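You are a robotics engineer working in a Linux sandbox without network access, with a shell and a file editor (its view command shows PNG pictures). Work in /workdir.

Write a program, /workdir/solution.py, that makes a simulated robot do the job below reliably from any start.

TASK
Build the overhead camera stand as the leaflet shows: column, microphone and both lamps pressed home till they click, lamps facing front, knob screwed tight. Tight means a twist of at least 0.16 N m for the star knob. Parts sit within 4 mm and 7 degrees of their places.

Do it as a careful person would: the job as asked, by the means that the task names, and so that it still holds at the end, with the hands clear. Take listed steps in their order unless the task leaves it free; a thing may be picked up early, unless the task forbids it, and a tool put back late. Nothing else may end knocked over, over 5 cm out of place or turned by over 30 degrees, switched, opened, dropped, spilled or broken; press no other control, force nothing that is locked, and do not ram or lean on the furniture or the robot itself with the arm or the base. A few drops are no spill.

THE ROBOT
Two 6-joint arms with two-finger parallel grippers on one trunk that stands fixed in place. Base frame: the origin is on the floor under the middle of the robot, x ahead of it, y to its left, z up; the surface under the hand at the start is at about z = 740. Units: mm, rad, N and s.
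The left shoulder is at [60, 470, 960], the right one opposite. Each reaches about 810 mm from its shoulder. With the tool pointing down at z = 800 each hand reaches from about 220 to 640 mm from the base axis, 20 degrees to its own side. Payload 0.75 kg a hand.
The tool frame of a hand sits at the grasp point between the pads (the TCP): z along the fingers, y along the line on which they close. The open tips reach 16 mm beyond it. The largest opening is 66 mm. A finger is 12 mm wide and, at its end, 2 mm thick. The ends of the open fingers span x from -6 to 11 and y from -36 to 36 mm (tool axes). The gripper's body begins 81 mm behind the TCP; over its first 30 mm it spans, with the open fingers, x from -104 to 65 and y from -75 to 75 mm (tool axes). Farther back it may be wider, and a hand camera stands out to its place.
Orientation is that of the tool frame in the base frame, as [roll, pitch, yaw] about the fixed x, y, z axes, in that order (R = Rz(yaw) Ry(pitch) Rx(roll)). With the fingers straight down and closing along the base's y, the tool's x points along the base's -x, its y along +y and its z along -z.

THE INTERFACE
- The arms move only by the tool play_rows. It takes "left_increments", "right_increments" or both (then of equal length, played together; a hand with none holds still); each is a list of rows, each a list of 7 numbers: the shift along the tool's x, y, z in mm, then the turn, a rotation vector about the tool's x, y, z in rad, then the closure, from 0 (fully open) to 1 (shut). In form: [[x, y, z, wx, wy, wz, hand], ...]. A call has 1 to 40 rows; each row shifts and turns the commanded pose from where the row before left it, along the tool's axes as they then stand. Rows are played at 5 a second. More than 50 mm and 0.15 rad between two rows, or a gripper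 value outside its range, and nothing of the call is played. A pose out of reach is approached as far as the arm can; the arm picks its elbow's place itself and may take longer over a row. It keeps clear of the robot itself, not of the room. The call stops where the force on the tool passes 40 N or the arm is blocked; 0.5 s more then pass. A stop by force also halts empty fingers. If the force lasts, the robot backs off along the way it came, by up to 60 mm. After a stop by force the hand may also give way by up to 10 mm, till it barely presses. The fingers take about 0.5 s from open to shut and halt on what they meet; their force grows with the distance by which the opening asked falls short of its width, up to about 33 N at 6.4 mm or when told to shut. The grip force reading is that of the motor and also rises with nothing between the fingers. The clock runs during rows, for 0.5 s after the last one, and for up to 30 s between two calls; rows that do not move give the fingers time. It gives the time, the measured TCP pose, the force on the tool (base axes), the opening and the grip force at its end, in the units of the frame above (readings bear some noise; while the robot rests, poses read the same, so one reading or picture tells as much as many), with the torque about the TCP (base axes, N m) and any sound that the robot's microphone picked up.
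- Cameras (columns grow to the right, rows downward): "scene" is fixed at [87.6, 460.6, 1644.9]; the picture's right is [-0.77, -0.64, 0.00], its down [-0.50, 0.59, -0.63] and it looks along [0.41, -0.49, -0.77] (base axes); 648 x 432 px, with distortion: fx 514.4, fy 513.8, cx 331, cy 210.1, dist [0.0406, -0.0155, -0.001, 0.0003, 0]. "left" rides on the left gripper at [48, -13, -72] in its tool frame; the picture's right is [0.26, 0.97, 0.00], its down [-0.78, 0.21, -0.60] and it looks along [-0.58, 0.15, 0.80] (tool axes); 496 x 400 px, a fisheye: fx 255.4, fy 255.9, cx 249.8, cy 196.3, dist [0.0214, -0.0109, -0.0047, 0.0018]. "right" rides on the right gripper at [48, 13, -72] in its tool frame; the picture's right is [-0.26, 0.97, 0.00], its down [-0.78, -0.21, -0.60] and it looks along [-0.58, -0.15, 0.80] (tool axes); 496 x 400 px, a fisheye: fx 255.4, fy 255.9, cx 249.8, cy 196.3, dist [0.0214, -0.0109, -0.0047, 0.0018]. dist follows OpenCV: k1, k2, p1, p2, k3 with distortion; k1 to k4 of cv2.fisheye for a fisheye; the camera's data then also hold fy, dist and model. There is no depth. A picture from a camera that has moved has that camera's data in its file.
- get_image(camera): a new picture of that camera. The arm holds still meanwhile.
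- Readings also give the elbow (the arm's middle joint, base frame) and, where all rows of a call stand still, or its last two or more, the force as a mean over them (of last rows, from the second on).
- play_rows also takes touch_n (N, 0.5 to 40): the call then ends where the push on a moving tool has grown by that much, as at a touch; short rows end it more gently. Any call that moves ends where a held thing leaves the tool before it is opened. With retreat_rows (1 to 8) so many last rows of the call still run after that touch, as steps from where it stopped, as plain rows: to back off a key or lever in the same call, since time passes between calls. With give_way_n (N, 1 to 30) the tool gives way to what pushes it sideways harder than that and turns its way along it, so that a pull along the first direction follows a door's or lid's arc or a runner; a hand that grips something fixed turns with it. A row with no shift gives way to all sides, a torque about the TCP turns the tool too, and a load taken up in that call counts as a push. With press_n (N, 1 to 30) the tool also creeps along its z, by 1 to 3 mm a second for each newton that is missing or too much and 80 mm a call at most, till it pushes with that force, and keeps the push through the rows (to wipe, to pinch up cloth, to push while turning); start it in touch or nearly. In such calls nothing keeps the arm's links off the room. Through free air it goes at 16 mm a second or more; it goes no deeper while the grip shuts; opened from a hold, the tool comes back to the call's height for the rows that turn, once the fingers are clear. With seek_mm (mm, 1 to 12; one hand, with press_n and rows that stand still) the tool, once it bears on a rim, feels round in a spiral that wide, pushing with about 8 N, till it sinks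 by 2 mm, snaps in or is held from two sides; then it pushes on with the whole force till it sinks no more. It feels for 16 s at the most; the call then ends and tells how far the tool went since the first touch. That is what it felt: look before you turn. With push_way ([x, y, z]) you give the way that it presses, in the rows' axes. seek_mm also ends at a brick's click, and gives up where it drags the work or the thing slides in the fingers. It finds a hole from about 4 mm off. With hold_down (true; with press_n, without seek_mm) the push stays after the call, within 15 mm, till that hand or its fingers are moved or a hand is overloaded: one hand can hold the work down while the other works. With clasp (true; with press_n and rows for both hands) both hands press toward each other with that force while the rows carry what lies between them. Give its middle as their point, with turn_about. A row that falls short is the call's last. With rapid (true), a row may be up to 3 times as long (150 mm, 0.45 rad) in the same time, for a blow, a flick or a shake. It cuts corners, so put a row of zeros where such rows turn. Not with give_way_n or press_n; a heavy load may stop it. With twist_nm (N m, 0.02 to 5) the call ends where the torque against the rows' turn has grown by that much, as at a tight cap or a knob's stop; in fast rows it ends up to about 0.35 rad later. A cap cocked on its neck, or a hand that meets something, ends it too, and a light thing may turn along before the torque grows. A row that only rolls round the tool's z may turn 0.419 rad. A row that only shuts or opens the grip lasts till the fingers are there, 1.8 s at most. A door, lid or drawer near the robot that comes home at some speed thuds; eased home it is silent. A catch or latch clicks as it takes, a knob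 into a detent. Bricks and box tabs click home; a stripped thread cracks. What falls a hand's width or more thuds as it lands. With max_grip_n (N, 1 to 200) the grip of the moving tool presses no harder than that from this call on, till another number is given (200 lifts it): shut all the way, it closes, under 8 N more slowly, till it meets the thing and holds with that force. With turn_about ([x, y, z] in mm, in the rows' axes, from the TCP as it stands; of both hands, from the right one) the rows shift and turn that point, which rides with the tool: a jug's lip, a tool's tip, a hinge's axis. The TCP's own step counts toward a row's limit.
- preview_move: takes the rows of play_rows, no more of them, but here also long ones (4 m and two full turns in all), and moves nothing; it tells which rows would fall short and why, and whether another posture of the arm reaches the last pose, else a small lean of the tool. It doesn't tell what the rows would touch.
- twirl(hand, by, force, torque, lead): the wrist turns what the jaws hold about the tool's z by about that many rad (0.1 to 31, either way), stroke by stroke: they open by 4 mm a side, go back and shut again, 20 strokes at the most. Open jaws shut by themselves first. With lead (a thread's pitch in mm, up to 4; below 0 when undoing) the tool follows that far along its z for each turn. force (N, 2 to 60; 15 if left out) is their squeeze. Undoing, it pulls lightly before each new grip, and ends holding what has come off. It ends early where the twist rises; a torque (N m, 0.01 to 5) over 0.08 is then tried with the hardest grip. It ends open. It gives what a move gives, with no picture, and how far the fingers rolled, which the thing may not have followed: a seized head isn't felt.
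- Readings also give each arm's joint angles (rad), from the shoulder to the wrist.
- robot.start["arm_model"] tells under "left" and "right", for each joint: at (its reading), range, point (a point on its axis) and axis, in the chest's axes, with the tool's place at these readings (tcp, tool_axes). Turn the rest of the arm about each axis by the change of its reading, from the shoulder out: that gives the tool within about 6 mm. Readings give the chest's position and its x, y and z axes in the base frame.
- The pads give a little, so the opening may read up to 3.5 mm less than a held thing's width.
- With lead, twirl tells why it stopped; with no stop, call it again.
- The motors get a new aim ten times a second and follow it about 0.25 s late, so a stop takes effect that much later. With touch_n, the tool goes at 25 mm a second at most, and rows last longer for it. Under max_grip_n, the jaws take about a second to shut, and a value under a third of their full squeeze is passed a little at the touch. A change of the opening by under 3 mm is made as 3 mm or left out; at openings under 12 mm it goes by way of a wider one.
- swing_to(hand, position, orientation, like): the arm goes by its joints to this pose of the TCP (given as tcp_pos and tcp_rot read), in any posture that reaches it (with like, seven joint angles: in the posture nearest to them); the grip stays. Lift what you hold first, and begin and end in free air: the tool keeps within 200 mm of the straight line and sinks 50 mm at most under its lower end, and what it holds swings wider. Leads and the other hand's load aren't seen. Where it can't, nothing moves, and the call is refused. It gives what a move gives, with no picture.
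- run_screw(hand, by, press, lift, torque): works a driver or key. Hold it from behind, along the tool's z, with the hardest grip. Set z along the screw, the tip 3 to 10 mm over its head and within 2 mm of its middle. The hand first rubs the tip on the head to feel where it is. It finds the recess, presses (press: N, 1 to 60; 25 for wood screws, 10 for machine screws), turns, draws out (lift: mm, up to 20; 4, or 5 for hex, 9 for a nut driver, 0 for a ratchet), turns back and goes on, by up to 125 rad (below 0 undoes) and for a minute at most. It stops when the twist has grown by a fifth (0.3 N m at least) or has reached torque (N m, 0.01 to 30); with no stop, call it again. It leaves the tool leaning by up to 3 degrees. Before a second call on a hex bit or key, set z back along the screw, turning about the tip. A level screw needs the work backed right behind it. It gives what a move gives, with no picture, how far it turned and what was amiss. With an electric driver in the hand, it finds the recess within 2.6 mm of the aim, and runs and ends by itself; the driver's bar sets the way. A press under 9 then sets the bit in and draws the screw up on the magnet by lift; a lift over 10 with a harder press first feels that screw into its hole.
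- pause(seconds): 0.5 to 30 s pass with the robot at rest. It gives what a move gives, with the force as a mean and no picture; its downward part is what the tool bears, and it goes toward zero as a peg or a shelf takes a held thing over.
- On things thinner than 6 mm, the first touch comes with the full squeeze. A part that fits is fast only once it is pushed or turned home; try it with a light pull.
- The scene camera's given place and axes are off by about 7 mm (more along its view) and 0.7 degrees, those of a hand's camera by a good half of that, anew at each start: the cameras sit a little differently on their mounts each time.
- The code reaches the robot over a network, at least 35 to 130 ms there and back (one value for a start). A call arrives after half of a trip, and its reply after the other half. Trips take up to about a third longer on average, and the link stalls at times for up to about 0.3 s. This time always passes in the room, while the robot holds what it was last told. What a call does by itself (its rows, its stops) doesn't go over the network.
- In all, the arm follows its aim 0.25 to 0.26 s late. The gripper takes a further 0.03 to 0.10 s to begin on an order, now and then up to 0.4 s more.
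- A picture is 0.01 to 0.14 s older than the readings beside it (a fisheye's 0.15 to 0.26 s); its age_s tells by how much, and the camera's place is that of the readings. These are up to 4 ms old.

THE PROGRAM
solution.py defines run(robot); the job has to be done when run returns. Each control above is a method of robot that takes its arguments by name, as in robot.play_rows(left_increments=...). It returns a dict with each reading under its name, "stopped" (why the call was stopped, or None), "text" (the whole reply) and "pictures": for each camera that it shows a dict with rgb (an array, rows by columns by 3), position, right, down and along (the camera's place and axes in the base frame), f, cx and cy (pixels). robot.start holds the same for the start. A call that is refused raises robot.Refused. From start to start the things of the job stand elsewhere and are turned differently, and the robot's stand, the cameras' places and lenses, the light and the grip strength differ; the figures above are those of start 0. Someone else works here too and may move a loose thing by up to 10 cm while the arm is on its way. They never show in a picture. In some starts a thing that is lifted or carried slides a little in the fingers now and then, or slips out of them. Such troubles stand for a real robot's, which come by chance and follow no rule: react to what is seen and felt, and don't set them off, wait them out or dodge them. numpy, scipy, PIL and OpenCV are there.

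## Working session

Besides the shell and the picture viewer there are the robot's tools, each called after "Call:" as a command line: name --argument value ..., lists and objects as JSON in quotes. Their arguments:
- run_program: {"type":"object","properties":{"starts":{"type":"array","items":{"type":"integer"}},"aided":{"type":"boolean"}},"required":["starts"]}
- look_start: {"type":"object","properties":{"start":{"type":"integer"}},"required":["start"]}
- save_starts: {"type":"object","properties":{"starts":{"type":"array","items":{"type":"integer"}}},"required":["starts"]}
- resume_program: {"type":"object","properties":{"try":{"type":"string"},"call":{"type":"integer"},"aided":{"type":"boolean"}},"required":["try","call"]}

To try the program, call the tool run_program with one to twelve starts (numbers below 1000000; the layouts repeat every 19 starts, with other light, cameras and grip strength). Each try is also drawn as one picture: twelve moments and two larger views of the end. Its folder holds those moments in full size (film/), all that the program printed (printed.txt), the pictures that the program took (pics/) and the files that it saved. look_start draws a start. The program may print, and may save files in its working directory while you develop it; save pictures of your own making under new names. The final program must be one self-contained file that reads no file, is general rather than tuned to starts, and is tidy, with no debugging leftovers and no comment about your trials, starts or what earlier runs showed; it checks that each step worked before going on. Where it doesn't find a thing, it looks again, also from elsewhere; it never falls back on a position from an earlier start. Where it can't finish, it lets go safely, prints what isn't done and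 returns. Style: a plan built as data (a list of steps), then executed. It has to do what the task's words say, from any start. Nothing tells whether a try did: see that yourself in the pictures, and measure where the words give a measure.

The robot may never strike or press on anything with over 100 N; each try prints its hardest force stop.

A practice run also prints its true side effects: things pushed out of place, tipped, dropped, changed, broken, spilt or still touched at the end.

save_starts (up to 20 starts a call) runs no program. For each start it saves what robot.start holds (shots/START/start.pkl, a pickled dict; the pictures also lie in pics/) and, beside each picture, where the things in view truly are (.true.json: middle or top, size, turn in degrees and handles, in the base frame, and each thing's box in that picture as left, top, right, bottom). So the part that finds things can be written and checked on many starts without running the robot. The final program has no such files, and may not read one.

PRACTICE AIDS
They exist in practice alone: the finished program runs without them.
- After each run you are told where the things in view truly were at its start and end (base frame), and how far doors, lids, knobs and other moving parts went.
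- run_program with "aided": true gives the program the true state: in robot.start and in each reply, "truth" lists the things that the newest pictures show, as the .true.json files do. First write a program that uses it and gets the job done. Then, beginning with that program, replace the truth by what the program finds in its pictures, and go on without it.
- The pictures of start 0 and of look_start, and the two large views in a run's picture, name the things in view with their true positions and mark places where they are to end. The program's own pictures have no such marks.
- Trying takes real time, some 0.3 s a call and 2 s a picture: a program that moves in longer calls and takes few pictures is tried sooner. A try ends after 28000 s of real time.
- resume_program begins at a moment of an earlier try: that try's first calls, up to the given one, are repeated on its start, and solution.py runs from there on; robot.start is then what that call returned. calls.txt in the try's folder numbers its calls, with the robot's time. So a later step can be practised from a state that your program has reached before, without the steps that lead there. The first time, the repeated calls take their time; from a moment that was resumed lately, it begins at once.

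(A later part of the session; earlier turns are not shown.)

```bash
cd /workdir && cat src/d_view.py src/e_parts.py
```

```text
# ---------------------------------------------------------------- pictures
GREYS = ('metal', 'white')


class View:
    """One picture, its lens, and the camera's pose as far as it is known."""

    def __init__(self, picture):
        self.rgb = np.asarray(picture['rgb'])
        self.height, self.width = self.rgb.shape[:2]
        self.focal = np.array([picture['f'], picture.get('fy', picture['f'])], float)
        self.centre = np.array([picture['cx'], picture['cy']], float)
        self.dist = np.array(picture.get('dist', np.zeros(5)), float)
        self.fisheye = picture.get('model') == 'fisheye'
        axes = np.array([picture[k] for k in ('right', 'down', 'along')], float).T
        self.T = pose(picture['position'], Rotation.from_matrix(axes).as_matrix())
        self.smooth = cv2.GaussianBlur(self.rgb.astype(np.float32), (0, 0), 0.7)
        self.free = np.zeros((self.height, self.width), np.uint8)
        self.free[3:-3, 3:-3] = 1
        if self.fisheye:
            v, u = np.indices(self.free.shape)
            self.free[np.hypot(u - self.centre[0], v - self.centre[1]) > 1.03 * self.focal[0]] = 0

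    def pixels(self, points):
        """Pixels of points in the outer frame."""
        x = (np.asarray(points, float) - self.T[:3, 3]) @ self.T[:3, :3]
        k = self.dist
        if self.fisheye:
            r = np.maximum(np.hypot(x[..., 0], x[..., 1]), 1e-9)
            t = np.minimum(np.arctan2(r, x[..., 2]), 1.6)
            s = t * t
            xy = x[..., :2] * (t * (1 + s * (k[0] + s * (k[1] + s * (k[2] + s * k[3])))) / r)[..., None]
        else:
            a, b = np.moveaxis(np.clip(x[..., :2] / np.maximum(x[..., 2:], 1e-3), -1.2, 1.2), -1, 0)
            s = a * a + b * b
            g = 1 + s * (k[0] + s * (k[1] + s * k[4]))
            xy = np.stack([a * g + 2 * k[2] * a * b + k[3] * (s + 2 * a * a),
                           b * g + k[2] * (s + 2 * b * b) + 2 * k[3] * a * b], -1)
        return xy * self.focal + self.centre

    def rays(self, pixels):
        xy = (np.asarray(pixels, float).reshape(-1, 2) - self.centre) / self.focal
        k = self.dist
        if self.fisheye:
            r = np.maximum(np.linalg.norm(xy, axis=1), 1e-9)
            t = r
            for _ in range(4):
                s = t * t
                t = r / (1 + s * (k[0] + s * (k[1] + s * (k[2] + s * k[3]))))
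            x = np.c_[xy * (np.sin(t) / r)[:, None], np.cos(t)]
        else:
            x = unit(np.c_[cv2.undistortPoints(xy[:, None], np.eye(3), k)[:, 0], np.ones(len(xy))])
        return x @ self.T[:3, :3].T

    def on_level(self, pixels, z):
        d = self.rays(pixels)
        return self.T[:3, 3] + d * ((z - self.T[2, 3]) / np.minimum(d[:, 2], -1e-3))[:, None]

    def at(self, image, uv):
        """An image's values at these pixels, zero outside."""
        u, v = np.rint(uv[..., 0]).astype(int), np.rint(uv[..., 1]).astype(int)
        inside = (u >= 0) & (u < self.width) & (v >= 0) & (v < self.height)
        values = image[np.clip(v, 0, self.height - 1), np.clip(u, 0, self.width - 1)]
        return values * (inside if values.ndim == inside.ndim else inside[..., None])

    def sort_colours(self, cast=None):
        """Rate each pixel for each paint, against the table's grey. Gives the camera's colour cast."""
        log = np.log(self.smooth + 2)
        uv = np.mgrid[0:self.width:6, 0:self.height:6].reshape(2, -1).T
        spots = self.at(log, uv[(self.at(self.free, uv) > 0) & (self.rays(uv)[:, 2] < -0.25)])
        spots = spots if len(spots) > 50 else log[self.free > 0]
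        spots = spots[spots[:, 1] > np.percentile(spots[:, 1], 88) - 0.42]
        if cast is None:
            tint = spots - spots[:, 1:2]
            cast = np.median(tint[tint[:, 2] > np.percentile(tint[:, 2], 45)], axis=0)
        log -= np.float32(cast + np.median(spots[:, 1]))
        a, b, light = log[..., 0] - log[..., 1], log[..., 2] - log[..., 1], log[..., 1]
        hue, vivid = np.degrees(np.arctan2(-b, a)), np.hypot(a, b)
        warm = ramp(0.5 * a - 0.85 * b, 0.10, 0.17)
        grey = ramp(vivid, 0.3, 0.2) * (1 - warm)
        plain = np.clip(np.dstack([400 * a, 400 * b, 200 * light])[::3, ::3] + 128, 0, 255).astype(np.uint8)
        odd = cv2.absdiff(plain, cv2.medianBlur(plain, 31)).max(2)
        paints = dict(wood=warm * ramp(vivid, 0.62, 0.48) * ramp(hue, 30, 42) * ramp(light, -0.9, -0.6),
                      yellow=ramp(vivid, 0.42, 0.6) * ramp(np.abs(hue - 78), 19, 13),
                      orange=ramp(vivid, 0.34, 0.5) * ramp(np.abs(hue - 44), 19, 13),
                      red=ramp(vivid, 0.25, 0.45) * ramp(np.abs(hue - 6), 24, 15),
                      teal=ramp(-a, 0.12, 0.3) * ramp(np.abs(b), 0.32, 0.2),
                      dark=ramp(light, -0.25, -0.5) * ramp(vivid, 0.55, 0.4),
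                      metal=np.maximum(grey, 0.35 * ramp(vivid, 0.4, 0.3)) * ramp(light, -0.95, -0.6),
                      white=np.maximum(grey, 0.35 * ramp(vivid, 0.4, 0.3)) * ramp(light, -0.7, -0.35),
                      light=ramp(light, -0.75, -0.4),
                      odd=cv2.resize(ramp(odd, 8, 24), (self.width, self.height)))
        self.paints = {name: (255 * rating).astype(np.uint8) for name, rating in paints.items()}
        return cast

    def silhouette(self):
        """A copy that shows only the wood, without the gaps that the parts leave in it."""
        view = copy(self)
        wood = cv2.morphologyEx(self.paints['wood'] * self.free, cv2.MORPH_OPEN, disc(5))
        wood = cv2.morphologyEx(wood, cv2.MORPH_CLOSE, disc(45))
        view.smooth = cv2.GaussianBlur(np.dstack([wood] * 3).astype(np.float32), (0, 0), 1.2)
        view.paints = dict(self.paints, wood=wood)
        return view

    def border(self, solid, T):
        """The outline, in pixels, of the box round a solid."""
        corners = carry(T, list(product(*zip(solid.lo, solid.hi))))
        if (carry(inv(self.T), corners)[:, 2] < 3).any():
            return None
        share = np.linspace(0, 1, 5)[:, None]
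        points = np.vstack([a + share * (b - a) for a, b in rim(corners, self.T)])
        return np.rint(self.pixels(points)).astype(np.int32)

    def unexplained(self, paint, bodies):
        """The pixels of a paint that stand out and belong to none of these bodies."""
        rating = self.paints[paint].copy()
        if paint in GREYS:
            rating = cv2.multiply(rating, self.paints['odd'], scale=1 / 255)
        alike = GREYS if paint in GREYS else (paint,)
        for shape, T in bodies:
            for solid in shape.solids:
                border = self.border(solid, T) if solid.paint in alike else None
                if border is not None:
                    cv2.fillPoly(rating, [border], 0)
                    cv2.polylines(rating, [border], True, 0, 3)
        return rating

    def colours(self, shape, T, others):
        """How well the picture's colours bear out a shape, from 0 to 1."""
        uv = self.pixels(carry(T, shape.corners))
        lo, hi = uv.min(0), uv.max(0)
        lo, hi = np.maximum(lo - 0.15 * (hi - lo), 0), np.minimum(hi + 0.15 * (hi - lo), self.free.shape[::-1])
        uv = np.mgrid[lo[0]:hi[0]:28j, lo[1]:hi[1]:28j].reshape(2, -1).T
        uv = uv[self.at(self.free, uv) > 0]
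        eye, rays = self.T[:3, 3], self.rays(uv)
        depth = shape.hit(carry(inv(T), eye), rays @ T[:3, :3])
        inside = np.isfinite(depth.min(0))
        shown = inside & ~self.hidden(eye + rays * np.minimum(depth.min(0), 1e4)[:, None], others)
        agree, count = 0.0, 0.0
        for i, solid in enumerate(shape.solids):
            if solid.paint:
                own = uv[shown & (depth.argmin(0) == i)]
                agree, count = agree + self.at(self.paints[solid.paint], own).sum() / 255, count + len(own)
        paint = shape.solids[0].paint
        spill = 0 if paint in GREYS else self.at(self.unexplained(paint, others), uv[~inside]).sum() / 255
        return float(agree / max(count, 1)), float(spill / max(count, 1))

    def hidden(self, points, bodies, slack=1.2):
        """Which points lie behind one of the bodies, given as (shape, pose)."""
        eye = self.T[:3, 3]
        rays = points - eye
        reach = 1 - slack / np.linalg.norm(rays, axis=1)
        out = np.zeros(len(points), bool)
        for shape, T in bodies:
            if shape.solids and len(points):
                out |= shape.hit(carry(inv(T), eye), rays @ T[:3, :3]).min(0) < reach
        return out

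    def in_line(self, shape, T, bodies):
        """Those of the bodies that may stand between the camera and a shape."""
        def cone(shape, T):
            sight = carry(T, shape.bounds.mean(0)) - self.T[:3, 3]
            return unit(sight), np.arcsin(shape.size / 2 / norm(sight)) if norm(sight) > shape.size / 2 else np.pi
        if not shape.solids:
            return []
        sight, width = cone(shape, T)
        return [body for body in bodies for other, extra in [cone(*body)]
                if np.arccos(np.clip(sight @ other, -1, 1)) < width + extra]

    def marks(self, shape, T, others=(), spacing=3.5):
        """The points of a shape's lines that this picture shows."""
        rows = shape.outline(carry(inv(T), self.T[:3, 3]))
        index = np.nonzero(rows[:, 9] > 0)[0]
        rows = rows[index]
        X = carry(T, rows[:, :3])
        uv = self.pixels(X)
        step = self.pixels(X + 0.5 * rows[:, 3:6] @ T[:3, :3].T) - uv
        pitch = 2 * np.linalg.norm(step, axis=1) * shape.pitch
        stride = np.clip(np.rint(spacing / np.maximum(pitch, 0.1)), 1, 8).astype(int)
        keep = index % stride == 0
        keep[keep] = ~self.hidden(carry(T, rows[keep, 6:9]), [(shape, T)])
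        whole = (rows[keep, 9] * stride[keep]).sum()
        keep &= self.at(self.free, uv) > 0
        keep[keep] = ~self.hidden(X[keep], others)
        X, uv, normal = X[keep], uv[keep], unit(step[keep])[:, ::-1] * [-1, 1]
        pull = np.stack([((self.pixels(X + 0.01 * e) - uv) * normal).sum(1) * 100 for e in np.eye(3)], 1)
        return SimpleNamespace(uv=uv, normal=normal, weight=rows[keep, 9], line=rows[keep, 10].astype(int),
                               share=(rows[keep, 9] * stride[keep]).sum() / max(whole, 1e-6),
                               scale=np.linalg.norm(pull, axis=1), pull=np.c_[pull, np.cross(X - T[:3, 3], pull)])

    def edges(self, marks, reach):
        """Offsets along each mark's normal, and how strong an edge lies at each."""
        d = np.arange(-reach - 1, reach + 1.01, 0.5)
        spots = (marks.uv[:, None] + d[None, :, None] * marks.normal[:, None]).astype(np.float32)
        along = (marks.normal[:, None, ::-1] * [1, -1]).astype(np.float32)
        colour = sum(cv2.remap(self.smooth, spots + s * along, None, cv2.INTER_LINEAR,
                               borderMode=cv2.BORDER_REPLICATE) for s in (-1.2, 0, 1.2)) / 3
        slope = (colour[:, 2:] - colour[:, :-2]) / np.sqrt(colour[:, 1:-1].mean(2, keepdims=True) + 12)
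        total, count = slope.copy(), np.ones(len(slope))
        same = (marks.line[1:] == marks.line[:-1]) & (np.linalg.norm(np.diff(marks.uv, axis=0), axis=1) < 9)
        total[1:] += slope[:-1] * same[:, None, None]
        total[:-1] += slope[1:] * same[:, None, None]
        count[1:] += same
        count[:-1] += same
        slope = total / count[:, None, None]
        grey = slope.mean(2, keepdims=True)
        strength = np.sqrt(grey[..., 0] ** 2 + 2.0 * ((slope - grey) ** 2).mean(2))
        strength *= self.at(self.free, spots[:, 1:-1])
        a, b, c = strength[:, :-2], strength[:, 1:-1], strength[:, 2:]
        peak = (b > a) & (b >= c) & (a > 0) & (c > 0)
        return d[2:-2] + peak * 0.25 * (a - c) / np.minimum(a - 2 * b + c, -1e-6), peak * b

    def match(self, marks, width):
        """For each mark the offset of the likeliest edge, and how clear that edge is (0 to 1)."""
        d, strength = self.edges(marks, np.ceil(2.2 * width + 1))
        clear = clearness(strength)
        best = np.argmax(clear * strength ** 0.3 * np.exp(-0.5 * (d / width) ** 2), axis=1)
        rows = np.arange(len(d))
        return d[rows, best], clear[rows, best]

    def scan(self, marks, cover, rng):
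        """Of the nudges that a covariance allows, the one that lays most marks on edges."""
        width = np.sqrt(((marks.pull @ cover) * marks.pull).sum(1)).mean()
        reach = np.ceil(min(3 * width + 3, 45))
        clear = clearness(self.edges(marks, reach)[1], 0.45).astype(np.float32)
        stiff = np.linalg.inv(cover)
        mean, rows = np.zeros(6), np.arange(len(clear))
        for blur in np.geomspace(max(1.0, width / 3), 0.8, 3):
            near = cv2.dilate(clear, np.ones((1, 2 * int(blur) + 1), np.uint8))
            near = cv2.blur(cv2.dilate(near, np.ones((1, 3), np.uint8)), (2 * int(blur) + 3, 1))
            near[:, [0, -1]] = near.mean(1, keepdims=True)
            tries = mean + rng.standard_normal((500, 6)) @ np.linalg.cholesky(cover).T
            tries[0] = mean
            at = np.clip(np.rint(2 * (tries @ marks.pull.T + reach)).astype(int), 0, near.shape[1] - 1)
            score = near[rows, at] @ marks.weight / marks.weight.sum() - 0.004 * ((tries @ stiff) * tries).sum(1)
            best = tries[np.argsort(-score)[:20]]
            mean, cover = best[0], np.cov(best.T) + 0.02 * cover
        return mean

    def align(self, shape, start, cover, others=(), guess=None, seed=0):
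        """Fit a shape to the picture's edges, from a pose known to within a covariance."""
        rng, stiff = np.random.default_rng(seed), np.linalg.inv(cover)
        T, search = start, cover
        if guess is not None:
            near = spread(3 + shape.size / 60, 50, 30, min(12, 900 / shape.size))
            T, search = guess, np.linalg.inv(stiff + np.diag(near ** -2.0))
        others = self.in_line(shape, T, others)
        for width in (0, 0, 1.8, 1.2, 1.0):
            marks = self.marks(shape, T, others)
            if len(marks.uv) < 8:
                return None
            if not width:
                if np.sqrt(((marks.pull @ search) * marks.pull).sum(1)).mean() > 1.2:
                    T, search = nudged(T, self.scan(marks, search, rng)), search / 9
                continue
            grain = 0.55 + 0.16 * marks.scale
            offset, clear = self.match(marks, width * np.median(grain) / 0.8)
            trust = marks.weight * clear / grain ** 2 / (1 + 0.25 * np.bincount(marks.line)[marks.line])
            step, drift = np.zeros(6), gap(T, start)
            for _ in range(4):
                miss = (offset - marks.pull @ step) / grain
                weighted = marks.pull.T * trust / (1 + (miss / width) ** 2) ** 2
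                knowledge = 2 * weighted @ marks.pull
                step = np.linalg.solve(knowledge + stiff, 2 * weighted @ offset - stiff @ drift)
            T = nudged(T, step)
        hit = clear * np.exp(-0.5 * ((offset - marks.pull @ step) / grain) ** 2)
        drift = gap(T, start)
        edges = float(hit @ marks.weight / marks.weight.sum())
        agree, spill = self.colours(shape, T, others) if shape.solids else (1.0, 0.0)
        return SimpleNamespace(T=T, knowledge=knowledge, edges=edges, agree=agree, spill=spill,
                               score=edges * agree, share=marks.share, count=float(marks.weight.sum()),
                               surprise=float(np.sqrt(drift @ stiff @ drift)))


def ramp(x, zero, one):
    return np.clip((np.float32(x) - zero) / (one - zero), 0, 1)


def disc(size):
    return cv2.getStructuringElement(cv2.MORPH_ELLIPSE, (size, size))


def rim(points, camera):
    """The pairs of points between which the outline of their hull runs, seen from a camera."""
    x = carry(inv(camera), points)
    flat_view = (x[:, :2] / np.maximum(x[:, 2:], 2)).astype(np.float32)
    hull = points[cv2.convexHull(flat_view, returnPoints=False)[:, 0]]
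    return list(zip(hull, np.roll(hull, -1, axis=0)))


def clearness(strength, faint=0.2):
    return strength ** 2 / (strength ** 2 + faint ** 2)


# ---------------------------------------------------------------- the kit
# Every part has z up from its foot and its front toward -y, as it sits in the finished stand.
TABLE, BOARD = 740.0, 18.0


def kit_shapes():
    kit = {name: Shape() for name in ('base', 'battery', 'column', 'short spacer', 'long spacer', 'lamp bar',
                                      'lamp', 'boom', 'knob', 'counterweight', 'microphone', 'camera')}
    kit['board'] = Shape(3.0)
    kit['board'].box(0, 0, 250, 250, 0, BOARD, 'wood', foot=0.5)
    s = kit['base']
    s.box(0, 0, 160, 140, 0, 16, 'dark', fillet=5.5, foot=0.5)
    s.box(0, 20, 39.6, 39.6, 16, 52, 'dark', hole=(20.6, 20.6, 16))
    s.box(50, -45, 54, 31, 16, 33, 'dark', hole=(48, 25, 16))
    kit['battery'].box(0, 0, 44, 22, 0, 75, 'teal', fillet=4)
    kit['column'].box(0, 0, 20, 20, 0, 146, 'metal')
    kit['column'].drum(0, 0, 3.8, 146, 160, 'metal', side=0.5, top=0.5)
    kit['short spacer'].box(0, 0, 29.6, 29.6, 0, 22, 'orange', hole=(21, 21, -1))
    kit['long spacer'].box(0, 0, 29.6, 29.6, 0, 40, 'dark', hole=(21, 21, -1))
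    s = kit['lamp bar']
    s.box(0, 0, 194, 36, 0, 12, 'metal')
    s.box(0, 0, 31, 31, 12, 26, 'metal', hole=(22.6, 22.6, -1))
    for x in (-78, 78):
        s.box(x, 0, 9, 9, 12, 20, 'metal', weight=0.6)
    kit['lamp'].box(0, 0, 36, 28, 0, 36, 'dark', fillet=2)
    kit['lamp'].patch((-15.3, -14, 5.2), (15.3, -14, 32.6), 'light')
    s = kit['boom']
    s.box(0, -4, 36, 166, 0, 12, 'metal')
    s.box(0, 0, 31, 31, 12, 26, 'metal', hole=(22.6, 22.6, -1))
    s.drum(0, 59.5, 4.8, 12, 29.5, 'metal')
    s.drum(0, -55.3, 3.6, 12, 20, 'metal')
    s.box(0, -113, 70, 52, 0, 16, 'dark', hole=(64.6, 46.6, 4))
    s.ring(11.7, -113, 4, 12.8, 1, -1)
    s = kit['knob']
    s.drum(0, 0, 17.2, 14, 27, 'red', fillet=2.5)
    s.drum(0, 0, 16.1, 0, 3.7, 'dark')
    s.drum(0, 0, 8, 3.7, 14, 'dark', top=0, foot=0)
    kit['counterweight'].drum(0, 0, 17.9, 0, 24, 'yellow', bore=5.0)
    kit['microphone'].drum(0, 0, 7.7, 0, 26.3, 'dark', top=0)
    kit['microphone'].ball(34.3, 11.2, 'metal')
    s = kit['camera']
    s.box(0, 0, 60, 42, 0, 28, 'white', fillet=3)
    s.patch((-26.2, -15.9, 28), (14.2, 15.9, 28), None)
    s.drum(12, 0, 11, -11, 0, 'dark', top=0)
    for y in (-11.5, 0, 11.5):
        s.drum(21.8, y, 3.3, 27, 28.1, 'red' if y > 0 else None, foot=0, side=0)
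    return kit


SHAPES = kit_shapes()

# For each kind: how many times it looks the same in a full turn (0 if round), and the ways
# in which it can lie, each as a turn from upright about its own x or y.
UPRIGHT, ON_BACK, ON_FRONT, ON_SIDE, OTHER_SIDE, INVERTED = (EX, 0), (EX, -90), (EX, 90), (EY, 90), (EY, -90), (EY, 180)
HABITS = {
    'board': (4, [UPRIGHT]),
    'base': (1, [UPRIGHT]),
    'boom': (1, [UPRIGHT, INVERTED, ON_SIDE, OTHER_SIDE]),
    'lamp bar': (2, [UPRIGHT, INVERTED, ON_BACK]),
    'camera': (1, [UPRIGHT, INVERTED, ON_BACK, ON_FRONT, ON_SIDE, OTHER_SIDE]),
    'battery': (2, [UPRIGHT, ON_BACK, ON_SIDE]),
    'knob': (0, [UPRIGHT, INVERTED, ON_BACK]),
    'counterweight': (0, [UPRIGHT, ON_BACK, (EX, 40)]),
    'short spacer': (4, [UPRIGHT, ON_BACK]),
    'column': (4, [UPRIGHT, ON_BACK]),
    'lamp': (1, [UPRIGHT, ON_BACK, ON_FRONT]),
    'long spacer': (4, [UPRIGHT, ON_BACK]),
    'microphone': (0, [UPRIGHT, (EX, 85)]),
}

# The parts in the order in which they are looked for: kind, board, and the nest that the board has for it.
NESTS = {
    'boom': ('boom', 'right', (-80, 36, 26)),
    'lamp bar': ('lamp bar', 'left', (0, 5, 26)),
    'camera': ('camera', 'right', (60, -75, 18)),
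    'column': ('column', 'left', (-70, 85, 4)),
    'left lamp': ('lamp', 'left', (-45, -75, 18)),
    'right lamp': ('lamp', 'left', (45, -75, 18)),
    'battery': ('battery', 'right', (70, 85, 4)),
    'knob': ('knob', 'right', (0, -5, 18)),
    'counterweight': ('counterweight', 'right', (0, 85, 18)),
    'short spacer': ('short spacer', 'left', (70, 85, 18)),
    'long spacer': ('long spacer', 'left', (0, 85, 18)),
    'microphone': ('microphone', 'right', (75, 5, 18)),
}

# Where a part is gripped, best first: the axes along which the fingers may close ('r' for any way across a
# round part), its width there, and the middle of the grip.
GRIPS = {
    'base': [('xy', 39.6, (0, 20, 36))],
    'battery': [('y', 22, (0, 0, 56)), ('x', 44, (0, 0, 56))],
    'column': [('xy', 20, (0, 0, 100)), ('xy', 20, (0, 0, 125))],
    'short spacer': [('xy', 29.6, (0, 0, 12)), ('xy', 29.6, (0, 0, 15))],
    'long spacer': [('xy', 29.6, (0, 0, 26)), ('xy', 29.6, (0, 0, 31))],
    'lamp bar': [('y', 36, (0, 0, 7)), ('x', 31, (0, 0, 22))],
    'boom': [('x', 36, (0, 0, 7)), ('y', 31, (0, 0, 22))],
    'lamp': [('x', 36, (0, 0, 22)), ('y', 28, (0, 0, 22))],
    'knob': [('r', 33.5, (0, 0, 20))],
    'counterweight': [('r', 35.8, (0, 0, 13)), ('r', 35.8, (0, 0, 16))],
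    'microphone': [('r', 15.4, (0, 0, 12)), ('r', 22.4, (0, 0, 34.3))],
    'camera': [('y', 42, (0, 0, 23.5)), ('y', 42, (0, 0, 15))],
}
REVERSIBLE = ('battery', 'short spacer', 'long spacer', 'counterweight')


def twins(kind):
    """The turns about its upright axis that leave a part looking the same."""
    fold = HABITS[kind][0] or 24
    return [flat(0, 0, 0, 360 * i / fold) for i in range(fold)]


def stances(kind):
    """The poses in which a part can lie on the plane z = 0, with its middle over the origin."""
    shape, poses = SHAPES[kind], []
    for axis, degrees in HABITS[kind][1]:
        T = pose(R=turn(axis, degrees))
        foot = carry(T, shape.skin)[:, 2].min() if degrees else 0.0
        poses.append(shifted(T, -carry(T, shape.bounds.mean(0)) * [1, 1, 0] - foot * EZ))
    return poses


# ---------------------------------------------------------------- the gripper
PAD, TIP = np.array([3.0, 0, 9]), np.array([3.0, 0, 16])


@lru_cache(64)
def hand_points(opening, outward):
    """Points on the hand, in the tool's axes."""
    fingers = [(x, side * (opening / 2 + y), 16 - d) for d in (0, 4, 9, 15, 22, 30, 39, 49, 60, 71, 83, 95)
               for x in np.linspace(-2.5 - min(0.36 * d, 29.5), 8.5 + min(0.28 * d, 18.5), 3)
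               for y in np.linspace(0, 2 + min(0.42 * d, 36), 3) for side in (-1, 1)]
    blocks = [((-32, -75, -100), (22, 75, -81), 9), ((-38, -35, -225), (30, 35, -100), 16),
              ((-104, -26, -140), (-35, 26, -93), 12), ((38, -13 * outward - 12, -92), (65, -13 * outward + 12, -66), 10)]
    return np.vstack([fingers, *[Solid('box', lo, hi).skin(pitch) for lo, hi, pitch in blocks]])


def finger_pieces(opening):
    """Corner points of the convex pieces that make up both fingers, in the tool's axes."""
    heel = [(-32.5, 8.5, -68.5), (-12.4, 35.4, -68.5)]
    wedge = [(x, y, 16) for x in (-1.8, 7.9) for y in (0.1, 1.6)] + [(18.5, 24.8, -37), (15.9, 4.8, -28.8)]
    bulge = [(16.6 + 10 * np.cos(a), y, -49.4 + 10 * np.sin(a)) for a in np.arange(12) * np.pi / 6 for y in (7.8, 26.4)]
    carriage = list(product((-32, 20), (6, 45), (-66, -80)))
    return [(np.array(piece) + [0, opening / 2, 0]) * [1, side, 1]
            for piece in (wedge + heel, bulge + heel, bulge + carriage) for side in (-1, 1)]


def fingers_shape(opening, camera):
    """The outline of the fingers' pointed ends."""
    shape = Shape(1.5)
    for piece in finger_pieces(opening)[:2]:
        for a, b in rim(piece, camera):
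            low, high = sorted((a, b), key=lambda p: p[2])
            if high[2] > 0:
                low = high + (low - high) * min(1.0, 42 / max(high[2] - low[2], 1))
                sight = unit(camera[:3, 3] - high)
                shape.line(low, high, sight, sight)
    return shape


def mask_fingers(view):
    tool = view.T @ inv(view.arm.mount)
    mask = np.zeros_like(view.free)
    share = np.linspace(0, 1, 8)[:, None]
    for piece in finger_pieces(view.opening):
        border = np.vstack([a + share * (b - a) for a, b in rim(piece, view.arm.mount)])
        cv2.fillPoly(mask, [np.rint(view.pixels(carry(tool, border))).astype(np.int32)], 1)
    view.free[cv2.dilate(mask, disc(9)) > 0] = 0
```

```bash
cd /workdir && cat src/f_world.py src/g_plan.py
```

```text
# ---------------------------------------------------------------- what is known of the bench
class Thing:
    """A part or a board. Its pose is kept relative to what carries it: a hand, a part, or nothing."""

    def __init__(self, name, kind=None):
        self.name, self.kind = name, kind or name
        self.shape = SHAPES[self.kind]
        self.parent, self.local, self.pivot = None, None, np.zeros(3)

    @property
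    def T(self):
        return self.local if self.parent is None else self.parent.T @ self.local

    @property
    def middle(self):
        return carry(self.T, self.shape.bounds.mean(0))


class Belief:
    """A Kalman filter over the arms' joint errors, the cameras' mounts and the things' poses."""

    def __init__(self, arms, things):
        self.arms, self.things = arms, things
        keys = [*arms, *[(arm, 'mount') for arm in arms], *things]
        self.slot = {key: slice(6 * i, 6 * i + 6) for i, key in enumerate(keys)}
        self.P = np.eye(6 * len(keys))
        for arm in arms:
            self.forget(arm, np.full(6, 0.035))
            self.forget((arm, 'mount'), spread(4.5, 4.5, 0.35, 0.35))

    def forget(self, key, sigma):
        i = self.slot[key]
        self.P[i, :], self.P[:, i] = 0, 0
        self.doubt(key, sigma)

    def doubt(self, key, sigma, pivot=None):
        """Add to the uncertainty; a pivot is the point of a thing about which it may have turned."""
        M = np.diag(sigma) if pivot is None else lever(-key.local[:3, :3] @ pivot) * sigma
        self.P[self.slot[key], self.slot[key]] += M @ M.T

    def put(self, thing, T, sigma, parent=None):
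        thing.parent, thing.local = parent, T if parent is None else inv(parent.T) @ T
        self.forget(thing, sigma)

    def bodies(self, *without):
        return [(t.shape, t.T) for t in self.things if t.local is not None and t not in without]

    def aim(self, view):
        view.T = view.arm.chain(view.q + view.arm.offset)[0] @ view.arm.mount

    def effect(self, view, thing, origin):
        """How errors in the state show as a nudge of a thing (or the fingers) in front of a camera."""
        A = np.zeros((6, len(self.P)))
        tool, J = view.arm.chain(view.q + view.arm.offset)[:2]
        A[:, self.slot[view.arm, 'mount']] = -lever(origin - view.T[:3, 3]) @ np.kron(np.eye(2), tool[:3, :3])
        while isinstance(thing, Thing):
            axes = np.eye(3) if thing.parent is None else thing.parent.T[:3, :3]
            A[:, self.slot[thing]] = lever(origin - thing.T[:3, 3]) @ np.kron(np.eye(2), axes)
            thing = thing.parent
        if thing is not view.arm:
            A[:, self.slot[view.arm]] = -lever(origin - tool[:3, 3]) @ J
        return A

    def cover(self, view, thing):
        A = self.effect(view, thing, thing.T[:3, 3])
        return A @ self.P @ A.T

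    def learn(self, view, thing, fit):
        """Take in a fit of a thing, or of an arm's own fingers."""
        seen = inv(view.T) @ fit.T
        A = self.effect(view, thing, fit.T[:3, 3])
        cover = A @ self.P @ A.T
        gain = self.P @ A.T @ np.linalg.inv(cover)
        for _ in range(2):
            change = gain @ gap(view.T @ seen, thing.T)
            for arm in self.arms:
                arm.offset = arm.offset + change[self.slot[arm]]
                arm.mount = nudged(arm.mount, change[self.slot[arm, 'mount']])
            for t in self.things:
                if t.local is not None:
                    t.local = nudged(t.local, change[self.slot[t]])
            self.aim(view)
        self.P -= gain @ (cover - np.linalg.inv(np.linalg.inv(cover) + fit.knowledge)) @ gain.T
        self.P = (self.P + self.P.T) / 2

    def snapshot(self):
        return (self.P.copy(), [(a.offset, a.mount) for a in self.arms], [(t.parent, t.local) for t in self.things])

    def restore(self, snapshot):
        self.P = snapshot[0].copy()
        for arm, state in zip(self.arms, snapshot[1]):
            arm.offset, arm.mount = state
        for t, state in zip(self.things, snapshot[2]):
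            t.parent, t.local = state

    def fit(self, view, thing, guess=None):
        """The best fit of a thing in a picture; the less is known, the more tries it gets."""
        self.aim(view)
        cover, others, best = self.cover(view, thing), self.bodies(thing), None
        tries = 1 + int(min(np.sqrt(np.trace(cover[:3, :3])) / 5, 7 if thing.kind == 'board' else 2))
        for seed in range(tries):
            fit = view.align(thing.shape, thing.T, cover, others, best.T if best and seed % 2 else guess, seed)
            if fit and fit.share > 0.2 and (not best or fit.score / (1 + fit.spill) > best.score / (1 + best.spill)):
                best = fit
            if best and (best.edges > 0.85 or best.score < 0.15):
                break
        return best

    def see(self, view, thing, guess=None, least=0.3):
        """Fit a thing in a picture and, if it is plainly there, learn from the fit."""
        fit = self.fit(view, thing, guess)
        if fit is not None:
            fit.good = fit.score > least and fit.edges > 0.4 and fit.surprise < 6
            if fit.good:
                self.learn(view, thing, fit)
        return fit

    def floor(self, points):
        """The height of the table or board under each point."""
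        z = np.full(len(points), TABLE)
        for t in self.things:
            if t.kind == 'board' and t.local is not None:
                z[np.abs(carry(inv(t.T), points)[:, :2]).max(1) < 125] = TABLE + BOARD
        return z

    def guesses(self, thing, views, centre, radius, lying=None, count=8):
        """Poses near a place at which the pictures have a thing's colours."""
        cell, size = 4.0, thing.shape.size
        axes = [np.arange(max(c - radius, lo) - size / 2, min(c + radius, hi) + size / 2, cell)
                for c, lo, hi in zip(centre, (190, -680), (780, 680))]
        grid = np.stack([*np.meshgrid(*axes, indexing='ij'), np.zeros([len(a) for a in axes])], -1)
        level = thing.kind in ('board', 'base')
        grid[..., 2] = TABLE if level else self.floor(grid.reshape(-1, 3)).reshape(grid.shape[:2])
        core, others, pad = thing.shape.core(90 if level else 40), self.bodies(thing), int(size / 2 / cell) + 2
        for view in views:
            self.aim(view)
        ratings = {paint: [view.unexplained(paint, others) for view in views] for paint in {p for _, p in core}}
        layers = {}

        def layer(paint, height):
            if (paint, height) not in layers:
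                total, seen = 0.02 * 255 * 0.3, 0.02
                for view, rating in zip(views, ratings[paint]):
                    uv = view.pixels(grid + height * EZ).astype(np.float32)
                    free = cv2.remap(view.free, uv, None, cv2.INTER_NEAREST)
                    total, seen = total + cv2.remap(rating, uv, None, cv2.INTER_LINEAR) * free, seen + free
                layers[paint, height] = np.pad(np.float32(total / seen / 255), pad)
            return layers[paint, height]

        found, fold = [], HABITS[thing.kind][0]
        for number, stance in enumerate(stances(thing.kind)):
            if lying is not None and lying != (number > 0):
                continue
            period = 360 if number else 360 / fold if fold else 1
            for yaw in np.arange(0, period, 20 if size < 100 else 5):
                T = flat(0, 0, 0, yaw) @ stance
                score = np.zeros(grid.shape[:2], np.float32)
                for point, paint in core:
                    x, y, z = carry(T, point)
                    i, j = pad + round(x / cell), pad + round(y / cell)
                    score += layer(paint, 7 * int(z / 7) + 3)[i:i + score.shape[0], j:j + score.shape[1]]
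                score = cv2.GaussianBlur(score, (0, 0), 0.8) / len(core)
                for _ in range(2):
                    i, j = np.unravel_index(score.argmax(), score.shape)
                    found.append((score[i, j], number, yaw, period, shifted(T, grid[i, j])))
                    score[max(i - 7, 0):i + 8, max(j - 7, 0):j + 8] = 0
        kept = []
        for score, number, yaw, period, T in sorted(found, key=lambda f: -f[0]):
            if score > 0.25 and not any(n == number and abs(wrap(yaw - y, period)) < min(25, 2500 / size)
                                        and apart(T, other)[0] < 25 for n, y, other in kept):
                kept.append((number, yaw, T))
        return [T for _, _, T in kept[:count]]

    def weigh(self, thing, views, guess, parent=None):
        """Take a thing to be near a guessed pose, or in a place on its parent, and rate that by the pictures."""
        size = thing.shape.size
        level = thing.kind in ('board', 'base')
        tilt = 0.1 if level else 1.5 if tilt_of(guess) < 1 else 6
        loose = spread(25, 0.3 if level else 8, tilt, min(25, 1500 / size))
        self.put(thing, guess, spread(1.5, 0.7, 0.7, 2) if parent else loose, parent)
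        shown = [(v.marks(thing.shape, guess, self.bodies(thing)), v) for v in views]
        shown = sorted([(m.weight.sum() * m.share, v) for m, v in shown if m.share > 0.25], key=lambda s: -s[0])
        total, count, shares = 0.0, 1e-6, 0.0
        for i, (_, view) in enumerate(shown[:3]):
            fit = self.see(view, thing, None if i or parent else guess, least=0.15)
            if fit is not None:
                total += fit.count * fit.score / (1 + fit.spill)
                count, shares = count + fit.count, shares + fit.share
                if total / count < 0.2:
                    break
        return total / count * min(1.0, 0.55 + 0.55 * shares)

    def choose(self, thing, views, guesses, least, parent=None):
        """Settle on the best of some guesses, if the pictures bear it out. Tells whether they do."""
        thing.parent, thing.local = None, None
        before, best, after = self.snapshot(), 0.0, None
        for guess in guesses:
            score = self.weigh(thing, views, guess, parent) - 0.03 * (tilt_of(guess) > 10)
            if score > best:
                best, after = score, self.snapshot()
            self.restore(before)
            if best > 0.68:
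                break
        thing.score = best
        if best > least:
            self.restore(after)
        return best > least

    def find(self, thing, views, centre, radius):
        """Search the pictures for a thing near a place. Tells whether it was found."""
        thing.parent, thing.local = None, None
        guesses = [g for lying in (False, True) for g in self.guesses(thing, views, centre, radius, lying, 5 + 7 * lying)]
        return self.choose(thing, views, guesses, 0.33)
# ---------------------------------------------------------------- planning
STAND_OFF, LIFT, WRIST_REACH = 45.0, 32.0, 588.0
LEAFLET_SLOPE = 0.4


def backed(T, distance):
    """Tool poses drawn back along the fingers."""
    return T @ pose((0, 0, -distance))


def raised(T, height):
    return pose((0, 0, height)) @ T


def strain(arm, *poses):
    """How awkward the worst of some tool poses is for an arm; inf where one is out of reach."""
    costs = []
    for T in poses:
        q = arm.solve(T)
        room, lean = arm.room(q), np.arccos(np.clip(-T[..., 2, 2], -1, 1))
        cost = 1.6 * lean ** 2 + 1.5 * ramp(room, 0.3, 0) ** 2 + 0.1 * q[..., 5] ** 2 + 0.1 * q[..., 3] ** 2
        costs.append(np.where(room < 0, np.inf, cost + 0.8 * np.maximum(T[..., 2, 0], 0)))
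    return np.max(costs, axis=0)


def holds(kind, T):
    """The ways of gripping a part that lies at T, each with the tool's pose in the part's axes."""
    up, found = T[2, :3], []
    for rank, (axes, width, centre) in enumerate(GRIPS[kind]):
        if axes != 'r':
            across = [sign * {'x': EX, 'y': EY}[axis] for axis in axes for sign in (-1, 1)]
        elif abs(up[2]) > 0.97:
            across = [twin[:3, 0] for twin in twins(kind)]
        else:
            across = [turn(EZ, roll) @ unit(np.cross(EZ, up)) * sign for roll in (0, -15, 15, -30, 30) for sign in (-1, 1)]
        for y in [y for y in across if abs(y @ up) < 0.72]:
            for lean in np.arange(-64, 65, 8):
                z = turn(y, lean) @ unit((up @ y) * y - up)
                R = np.c_[np.cross(y, z), y, z]
                found.append(SimpleNamespace(tool=pose(centre - R @ PAD, R), width=width, centre=np.array(centre),
                                             round=axes == 'r', cost=0.35 * rank + abs(y @ up)))
    return found


class Planner(Belief):
    """Finds grips and ways that keep the hand clear of what is known to be on the bench."""

    leaflet = np.inf

    def clearance(self, points, bodies):
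        """How far some points keep from the table, the leaflet and these bodies, up to 40 mm."""
        x, y, z = points.T
        ahead = np.maximum(self.leaflet + LEAFLET_SLOPE * (z - TABLE) - x, y - 150)
        least = min(40.0, z.min() - TABLE, ahead.min())
        for shape, T in bodies:
            local = carry(inv(T), points)
            near = ((local > shape.bounds[0] - least) & (local < shape.bounds[1] + least)).all(1)
            if near.any():
                least = min(least, shape.distance(local[near]).min())
        return least

    def room(self, arm, opening, poses, bodies):
        """The hand's clearance in these poses; its body is given a wider berth than its fingers."""
        points = hand_points(round(opening), arm.outward)
        parts = ((points[points[:, 2] > -45], 0.0), (points[points[:, 2] <= -45], 3.0))
        return min(self.clearance(np.vstack([carry(T, part) for T in poses]), bodies) - berth for part, berth in parts)

    def way(self, arm, goal):
        """Joint angles that take the hand, and what it holds, up, across and down to a pose."""
        start, bodies = arm.T, self.bodies(arm.load)
        points = hand_points(round(arm.width), arm.outward)[::2]
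        if arm.load:
            points = np.vstack([points, carry(arm.load.local, arm.load.shape.skin)])

        def climb(T, level):
            poses = np.array([raised(T, h) for h in np.linspace(0, max(level - T[2, 3], 0), 6)])
            wrist = poses[:, :3, 3] - WRIST_TO_TCP * T[:3, 2] - arm.shoulder
            reach = max(WRIST_REACH, norm(wrist[0]))
            over = np.linalg.norm(wrist[:, :2], axis=1) - np.sqrt(np.maximum(reach ** 2 - wrist[:, 2] ** 2, 0))
            poses[:, :2, 3] -= np.maximum(over, 0)[:, None] * unit(wrist[:, :2])
            return np.clip(arm.solve(poses), JOINT_LOW + arm.offset - 0.1, JOINT_HIGH + arm.offset + 0.05)

        def least(path):
            return min(self.clearance(carry(arm.chain(q)[0], points), bodies) for q in path)

        best, low = None, min(start[2, 3], goal[2, 3])
        for level in np.arange(low, max(low + 1, 1110), 30):
            up, down = climb(start, level), climb(goal, level)[::-1]
            across = np.linspace(up[-1], down[0], int(np.abs(down[0] - up[-1]).max() / 0.04) + 3)
            merit = min(least(across[1:-1]) / 22, least([*up[1:], *down[:-1]]) / 5)
            if best is None or merit > best[0] + 0.02:
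                best = merit, np.vstack([up, across, down])
            if merit >= 1:
                break
        if best[0] < 0:
            raise Trouble('there is no clear way')
        path = best[1]
        places = np.array([arm.chain(q)[0][:3, 3] for q in path])
        steps = np.maximum(np.abs(np.diff(path, axis=0)).max(1) / 0.085,
                           np.linalg.norm(np.diff(places, axis=0), axis=1) / (22 if arm.load else 30))
        way = np.r_[0, np.cumsum(steps + 1e-6)]
        shares = (1 - np.cos(np.linspace(0, np.pi, int(1.2 * way[-1]) + 3)[1:])) / 2
        return np.stack([np.interp(shares * way[-1], way, joint) for joint in path.T], 1)

    def viewpoint(self, point, distance, arms, unlike=()):
        """An arm and a pose from which its camera sees a point well, and otherwise than from some poses."""
        turns = np.array([facing(heading, lean) for heading in range(-150, 151, 15) for lean in range(-20, 51, 10)])
        options = []
        for arm, extra in product(arms, (0, 50, 100)):
            sight = arm.mount[:3, 3] + (distance + extra) * unit(np.array([16, 0, 32]) - arm.mount[:3, 3])
            poses = np.array([pose(point - R @ sight, R) for R in turns])
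            cost = strain(arm, poses) + extra / 70 + 0.15 * np.abs(arm.solve(poses) - arm.joints).sum(1)
            for T in unlike:
                cost += 3 * ramp(unit(poses[:, :3, 3] - point) @ unit(T[:3, 3] - point), 0.8, 1.0)
            options += [(c, arm, T) for c, T in zip(cost, poses) if np.isfinite(c)]
        for _, arm, T in sorted(options, key=lambda option: option[0]):
            if self.room(arm, WIDEST, [T], self.bodies()) > 25:
                return arm, T
        return None, None

    def best_pose(self, poses, opening, arms, bodies, rise=0.0):
        """The arm and the pose among some that is easiest to take up, coming from behind or above."""
        options = [(c + 0.03 * np.abs(arm.solve(T) - arm.joints).sum(), arm, T) for arm in arms
                   for c, T in zip(strain(arm, poses, raised(poses, rise)), poses) if np.isfinite(c)]
        best = (np.inf, None, None)
        for cost, arm, T in sorted(options, key=lambda option: option[0])[:150]:
            if cost < best[0]:
                cost += crowding(self.room(arm, opening, [T, raised(T, rise)], bodies))
                best = min(best, (cost, arm, T), key=lambda option: option[0])
        return best[1:]

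    def plan_move(self, part, start, seats, rise, falls=(0,), lift=LIFT):
        """The best arm, grip and seat for taking a part from a pose to one of some seats, or None."""
        others, options = self.bodies(part), []
        flip = pose(2 * part.shape.bounds.mean(0) * EZ, turn(EX, 180))
        for lying in [start, start @ flip][:1 + (part.kind in REVERSIBLE)]:
            ways = holds(part.kind, lying)
            tools = np.array([way.tool for way in ways]).reshape(-1, 4, 4)
            picks, places = lying @ tools, np.array(seats)[:, None] @ tools
            for arm in self.arms:
                q = arm.solve(picks)
                cost = strain(arm, picks, raised(picks, lift), backed(picks, STAND_OFF)) + [way.cost for way in ways]
                cost = cost + 0.03 * np.abs(q - arm.joints).sum(1) + 0.05 * np.abs(arm.solve(places) - q).sum(2)
                cost += 1.3 * strain(arm, places, raised(places, rise), backed(places, 30))
                options += [(cost[i, j], arm, lying, ways[j], seats[i]) for i, j in np.argwhere(np.isfinite(cost))]
        best, at_pick, tried = None, {}, 0
        for cost, arm, lying, way, seat in sorted(options, key=lambda option: option[0]):
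            if tried > 400 or best and cost > best.cost:
                break
            if (arm, id(way)) not in at_pick:
                at_pick[arm, id(way)] = self.rate_pick(arm, part, lying, way, others)
            extra, opening = at_pick[arm, id(way)]
            for fall in falls if extra < np.inf else ():
                seated, tried = raised(seat, fall), tried + 1
                T = seated @ way.tool
                room = self.room(arm, way.width + 9, [T, backed(T, 15), backed(T, 30)], others)
                total = cost + extra + crowding(room) + fall / 25
                if total < (best.cost if best else np.inf):
                    best = SimpleNamespace(cost=total, arm=arm, lying=lying, hold=way, seat=seat, fall=fall,
                                           opening=opening)
                if room > 9:
                    break
        return best

    def rate_pick(self, arm, part, lying, way, others):
        """What it costs to take a part in some way, and how far to open the fingers for it."""
        shut = carry(way.tool, hand_points(round(way.width + 2), arm.outward))
        if part.shape.distance(shut).min() < 0.2:
            return np.inf, None
        T = lying @ way.tool
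        poses = [backed(T, d) for d in (0, 15, 30, STAND_OFF)]
        return min((crowding(self.room(arm, opening, poses, others)) + extra, opening)
                   for opening, extra in ((min(way.width + 16, WIDEST), 0.0), (way.width + 9, 0.4)))

    def free_spots(self, part):
        """Places on the table, within reach, where a part can be put down."""
        boards = [t.T[:2, 3] for t in self.things if t.kind == 'board']
        front, bodies = min(x for x, _ in boards), self.bodies(part)
        grid = [np.array([x, y, TABLE + 41]) for x in np.arange(front - 170, front + 200, 20)
                for y in np.arange(boards[1][1] - 190, boards[0][1] + 190, 20) if x > 260]
        ring = np.array([twin[:3, 0] for twin in twins('knob')]) * part.shape.size / 2
        spots = [p - 41 * EZ for p in grid if self.clearance(np.vstack([p + ring, p]), bodies) > 39]
        return sorted(spots, key=lambda p: norm(p - part.middle))

    def plan_detour(self, part, seats, rise, falls):
        """A first move that puts a part down so that a second can take it to its seat, or None."""
        spots, best = [], None
        for p in self.free_spots(part):
            if all(norm(p - other) > 110 for other in spots):
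                spots.append(p)
        for spot, (number, stance) in product(spots[:6], enumerate(stances(part.kind))):
            for yaw in range(0, 360, 45) if number or HABITS[part.kind][0] else [0]:
                rest = flat(*spot, yaw) @ stance
                first = self.plan_move(part, part.T, [rest @ twin for twin in twins(part.kind)], 30)
                if first and (not best or first.cost < best.cost):
                    second = self.plan_move(part, first.seat, seats, rise, falls)
                    first.cost += second.cost + 0.5 * (number > 0) if second else np.inf
                    if first.cost < (best.cost if best else np.inf):
                        best = first
        return best


def crowding(room):
    """The cost of having only so much room."""
    return np.inf if room < 1.5 else float(2.5 * ramp(room, 10, 1.5) ** 2)
```

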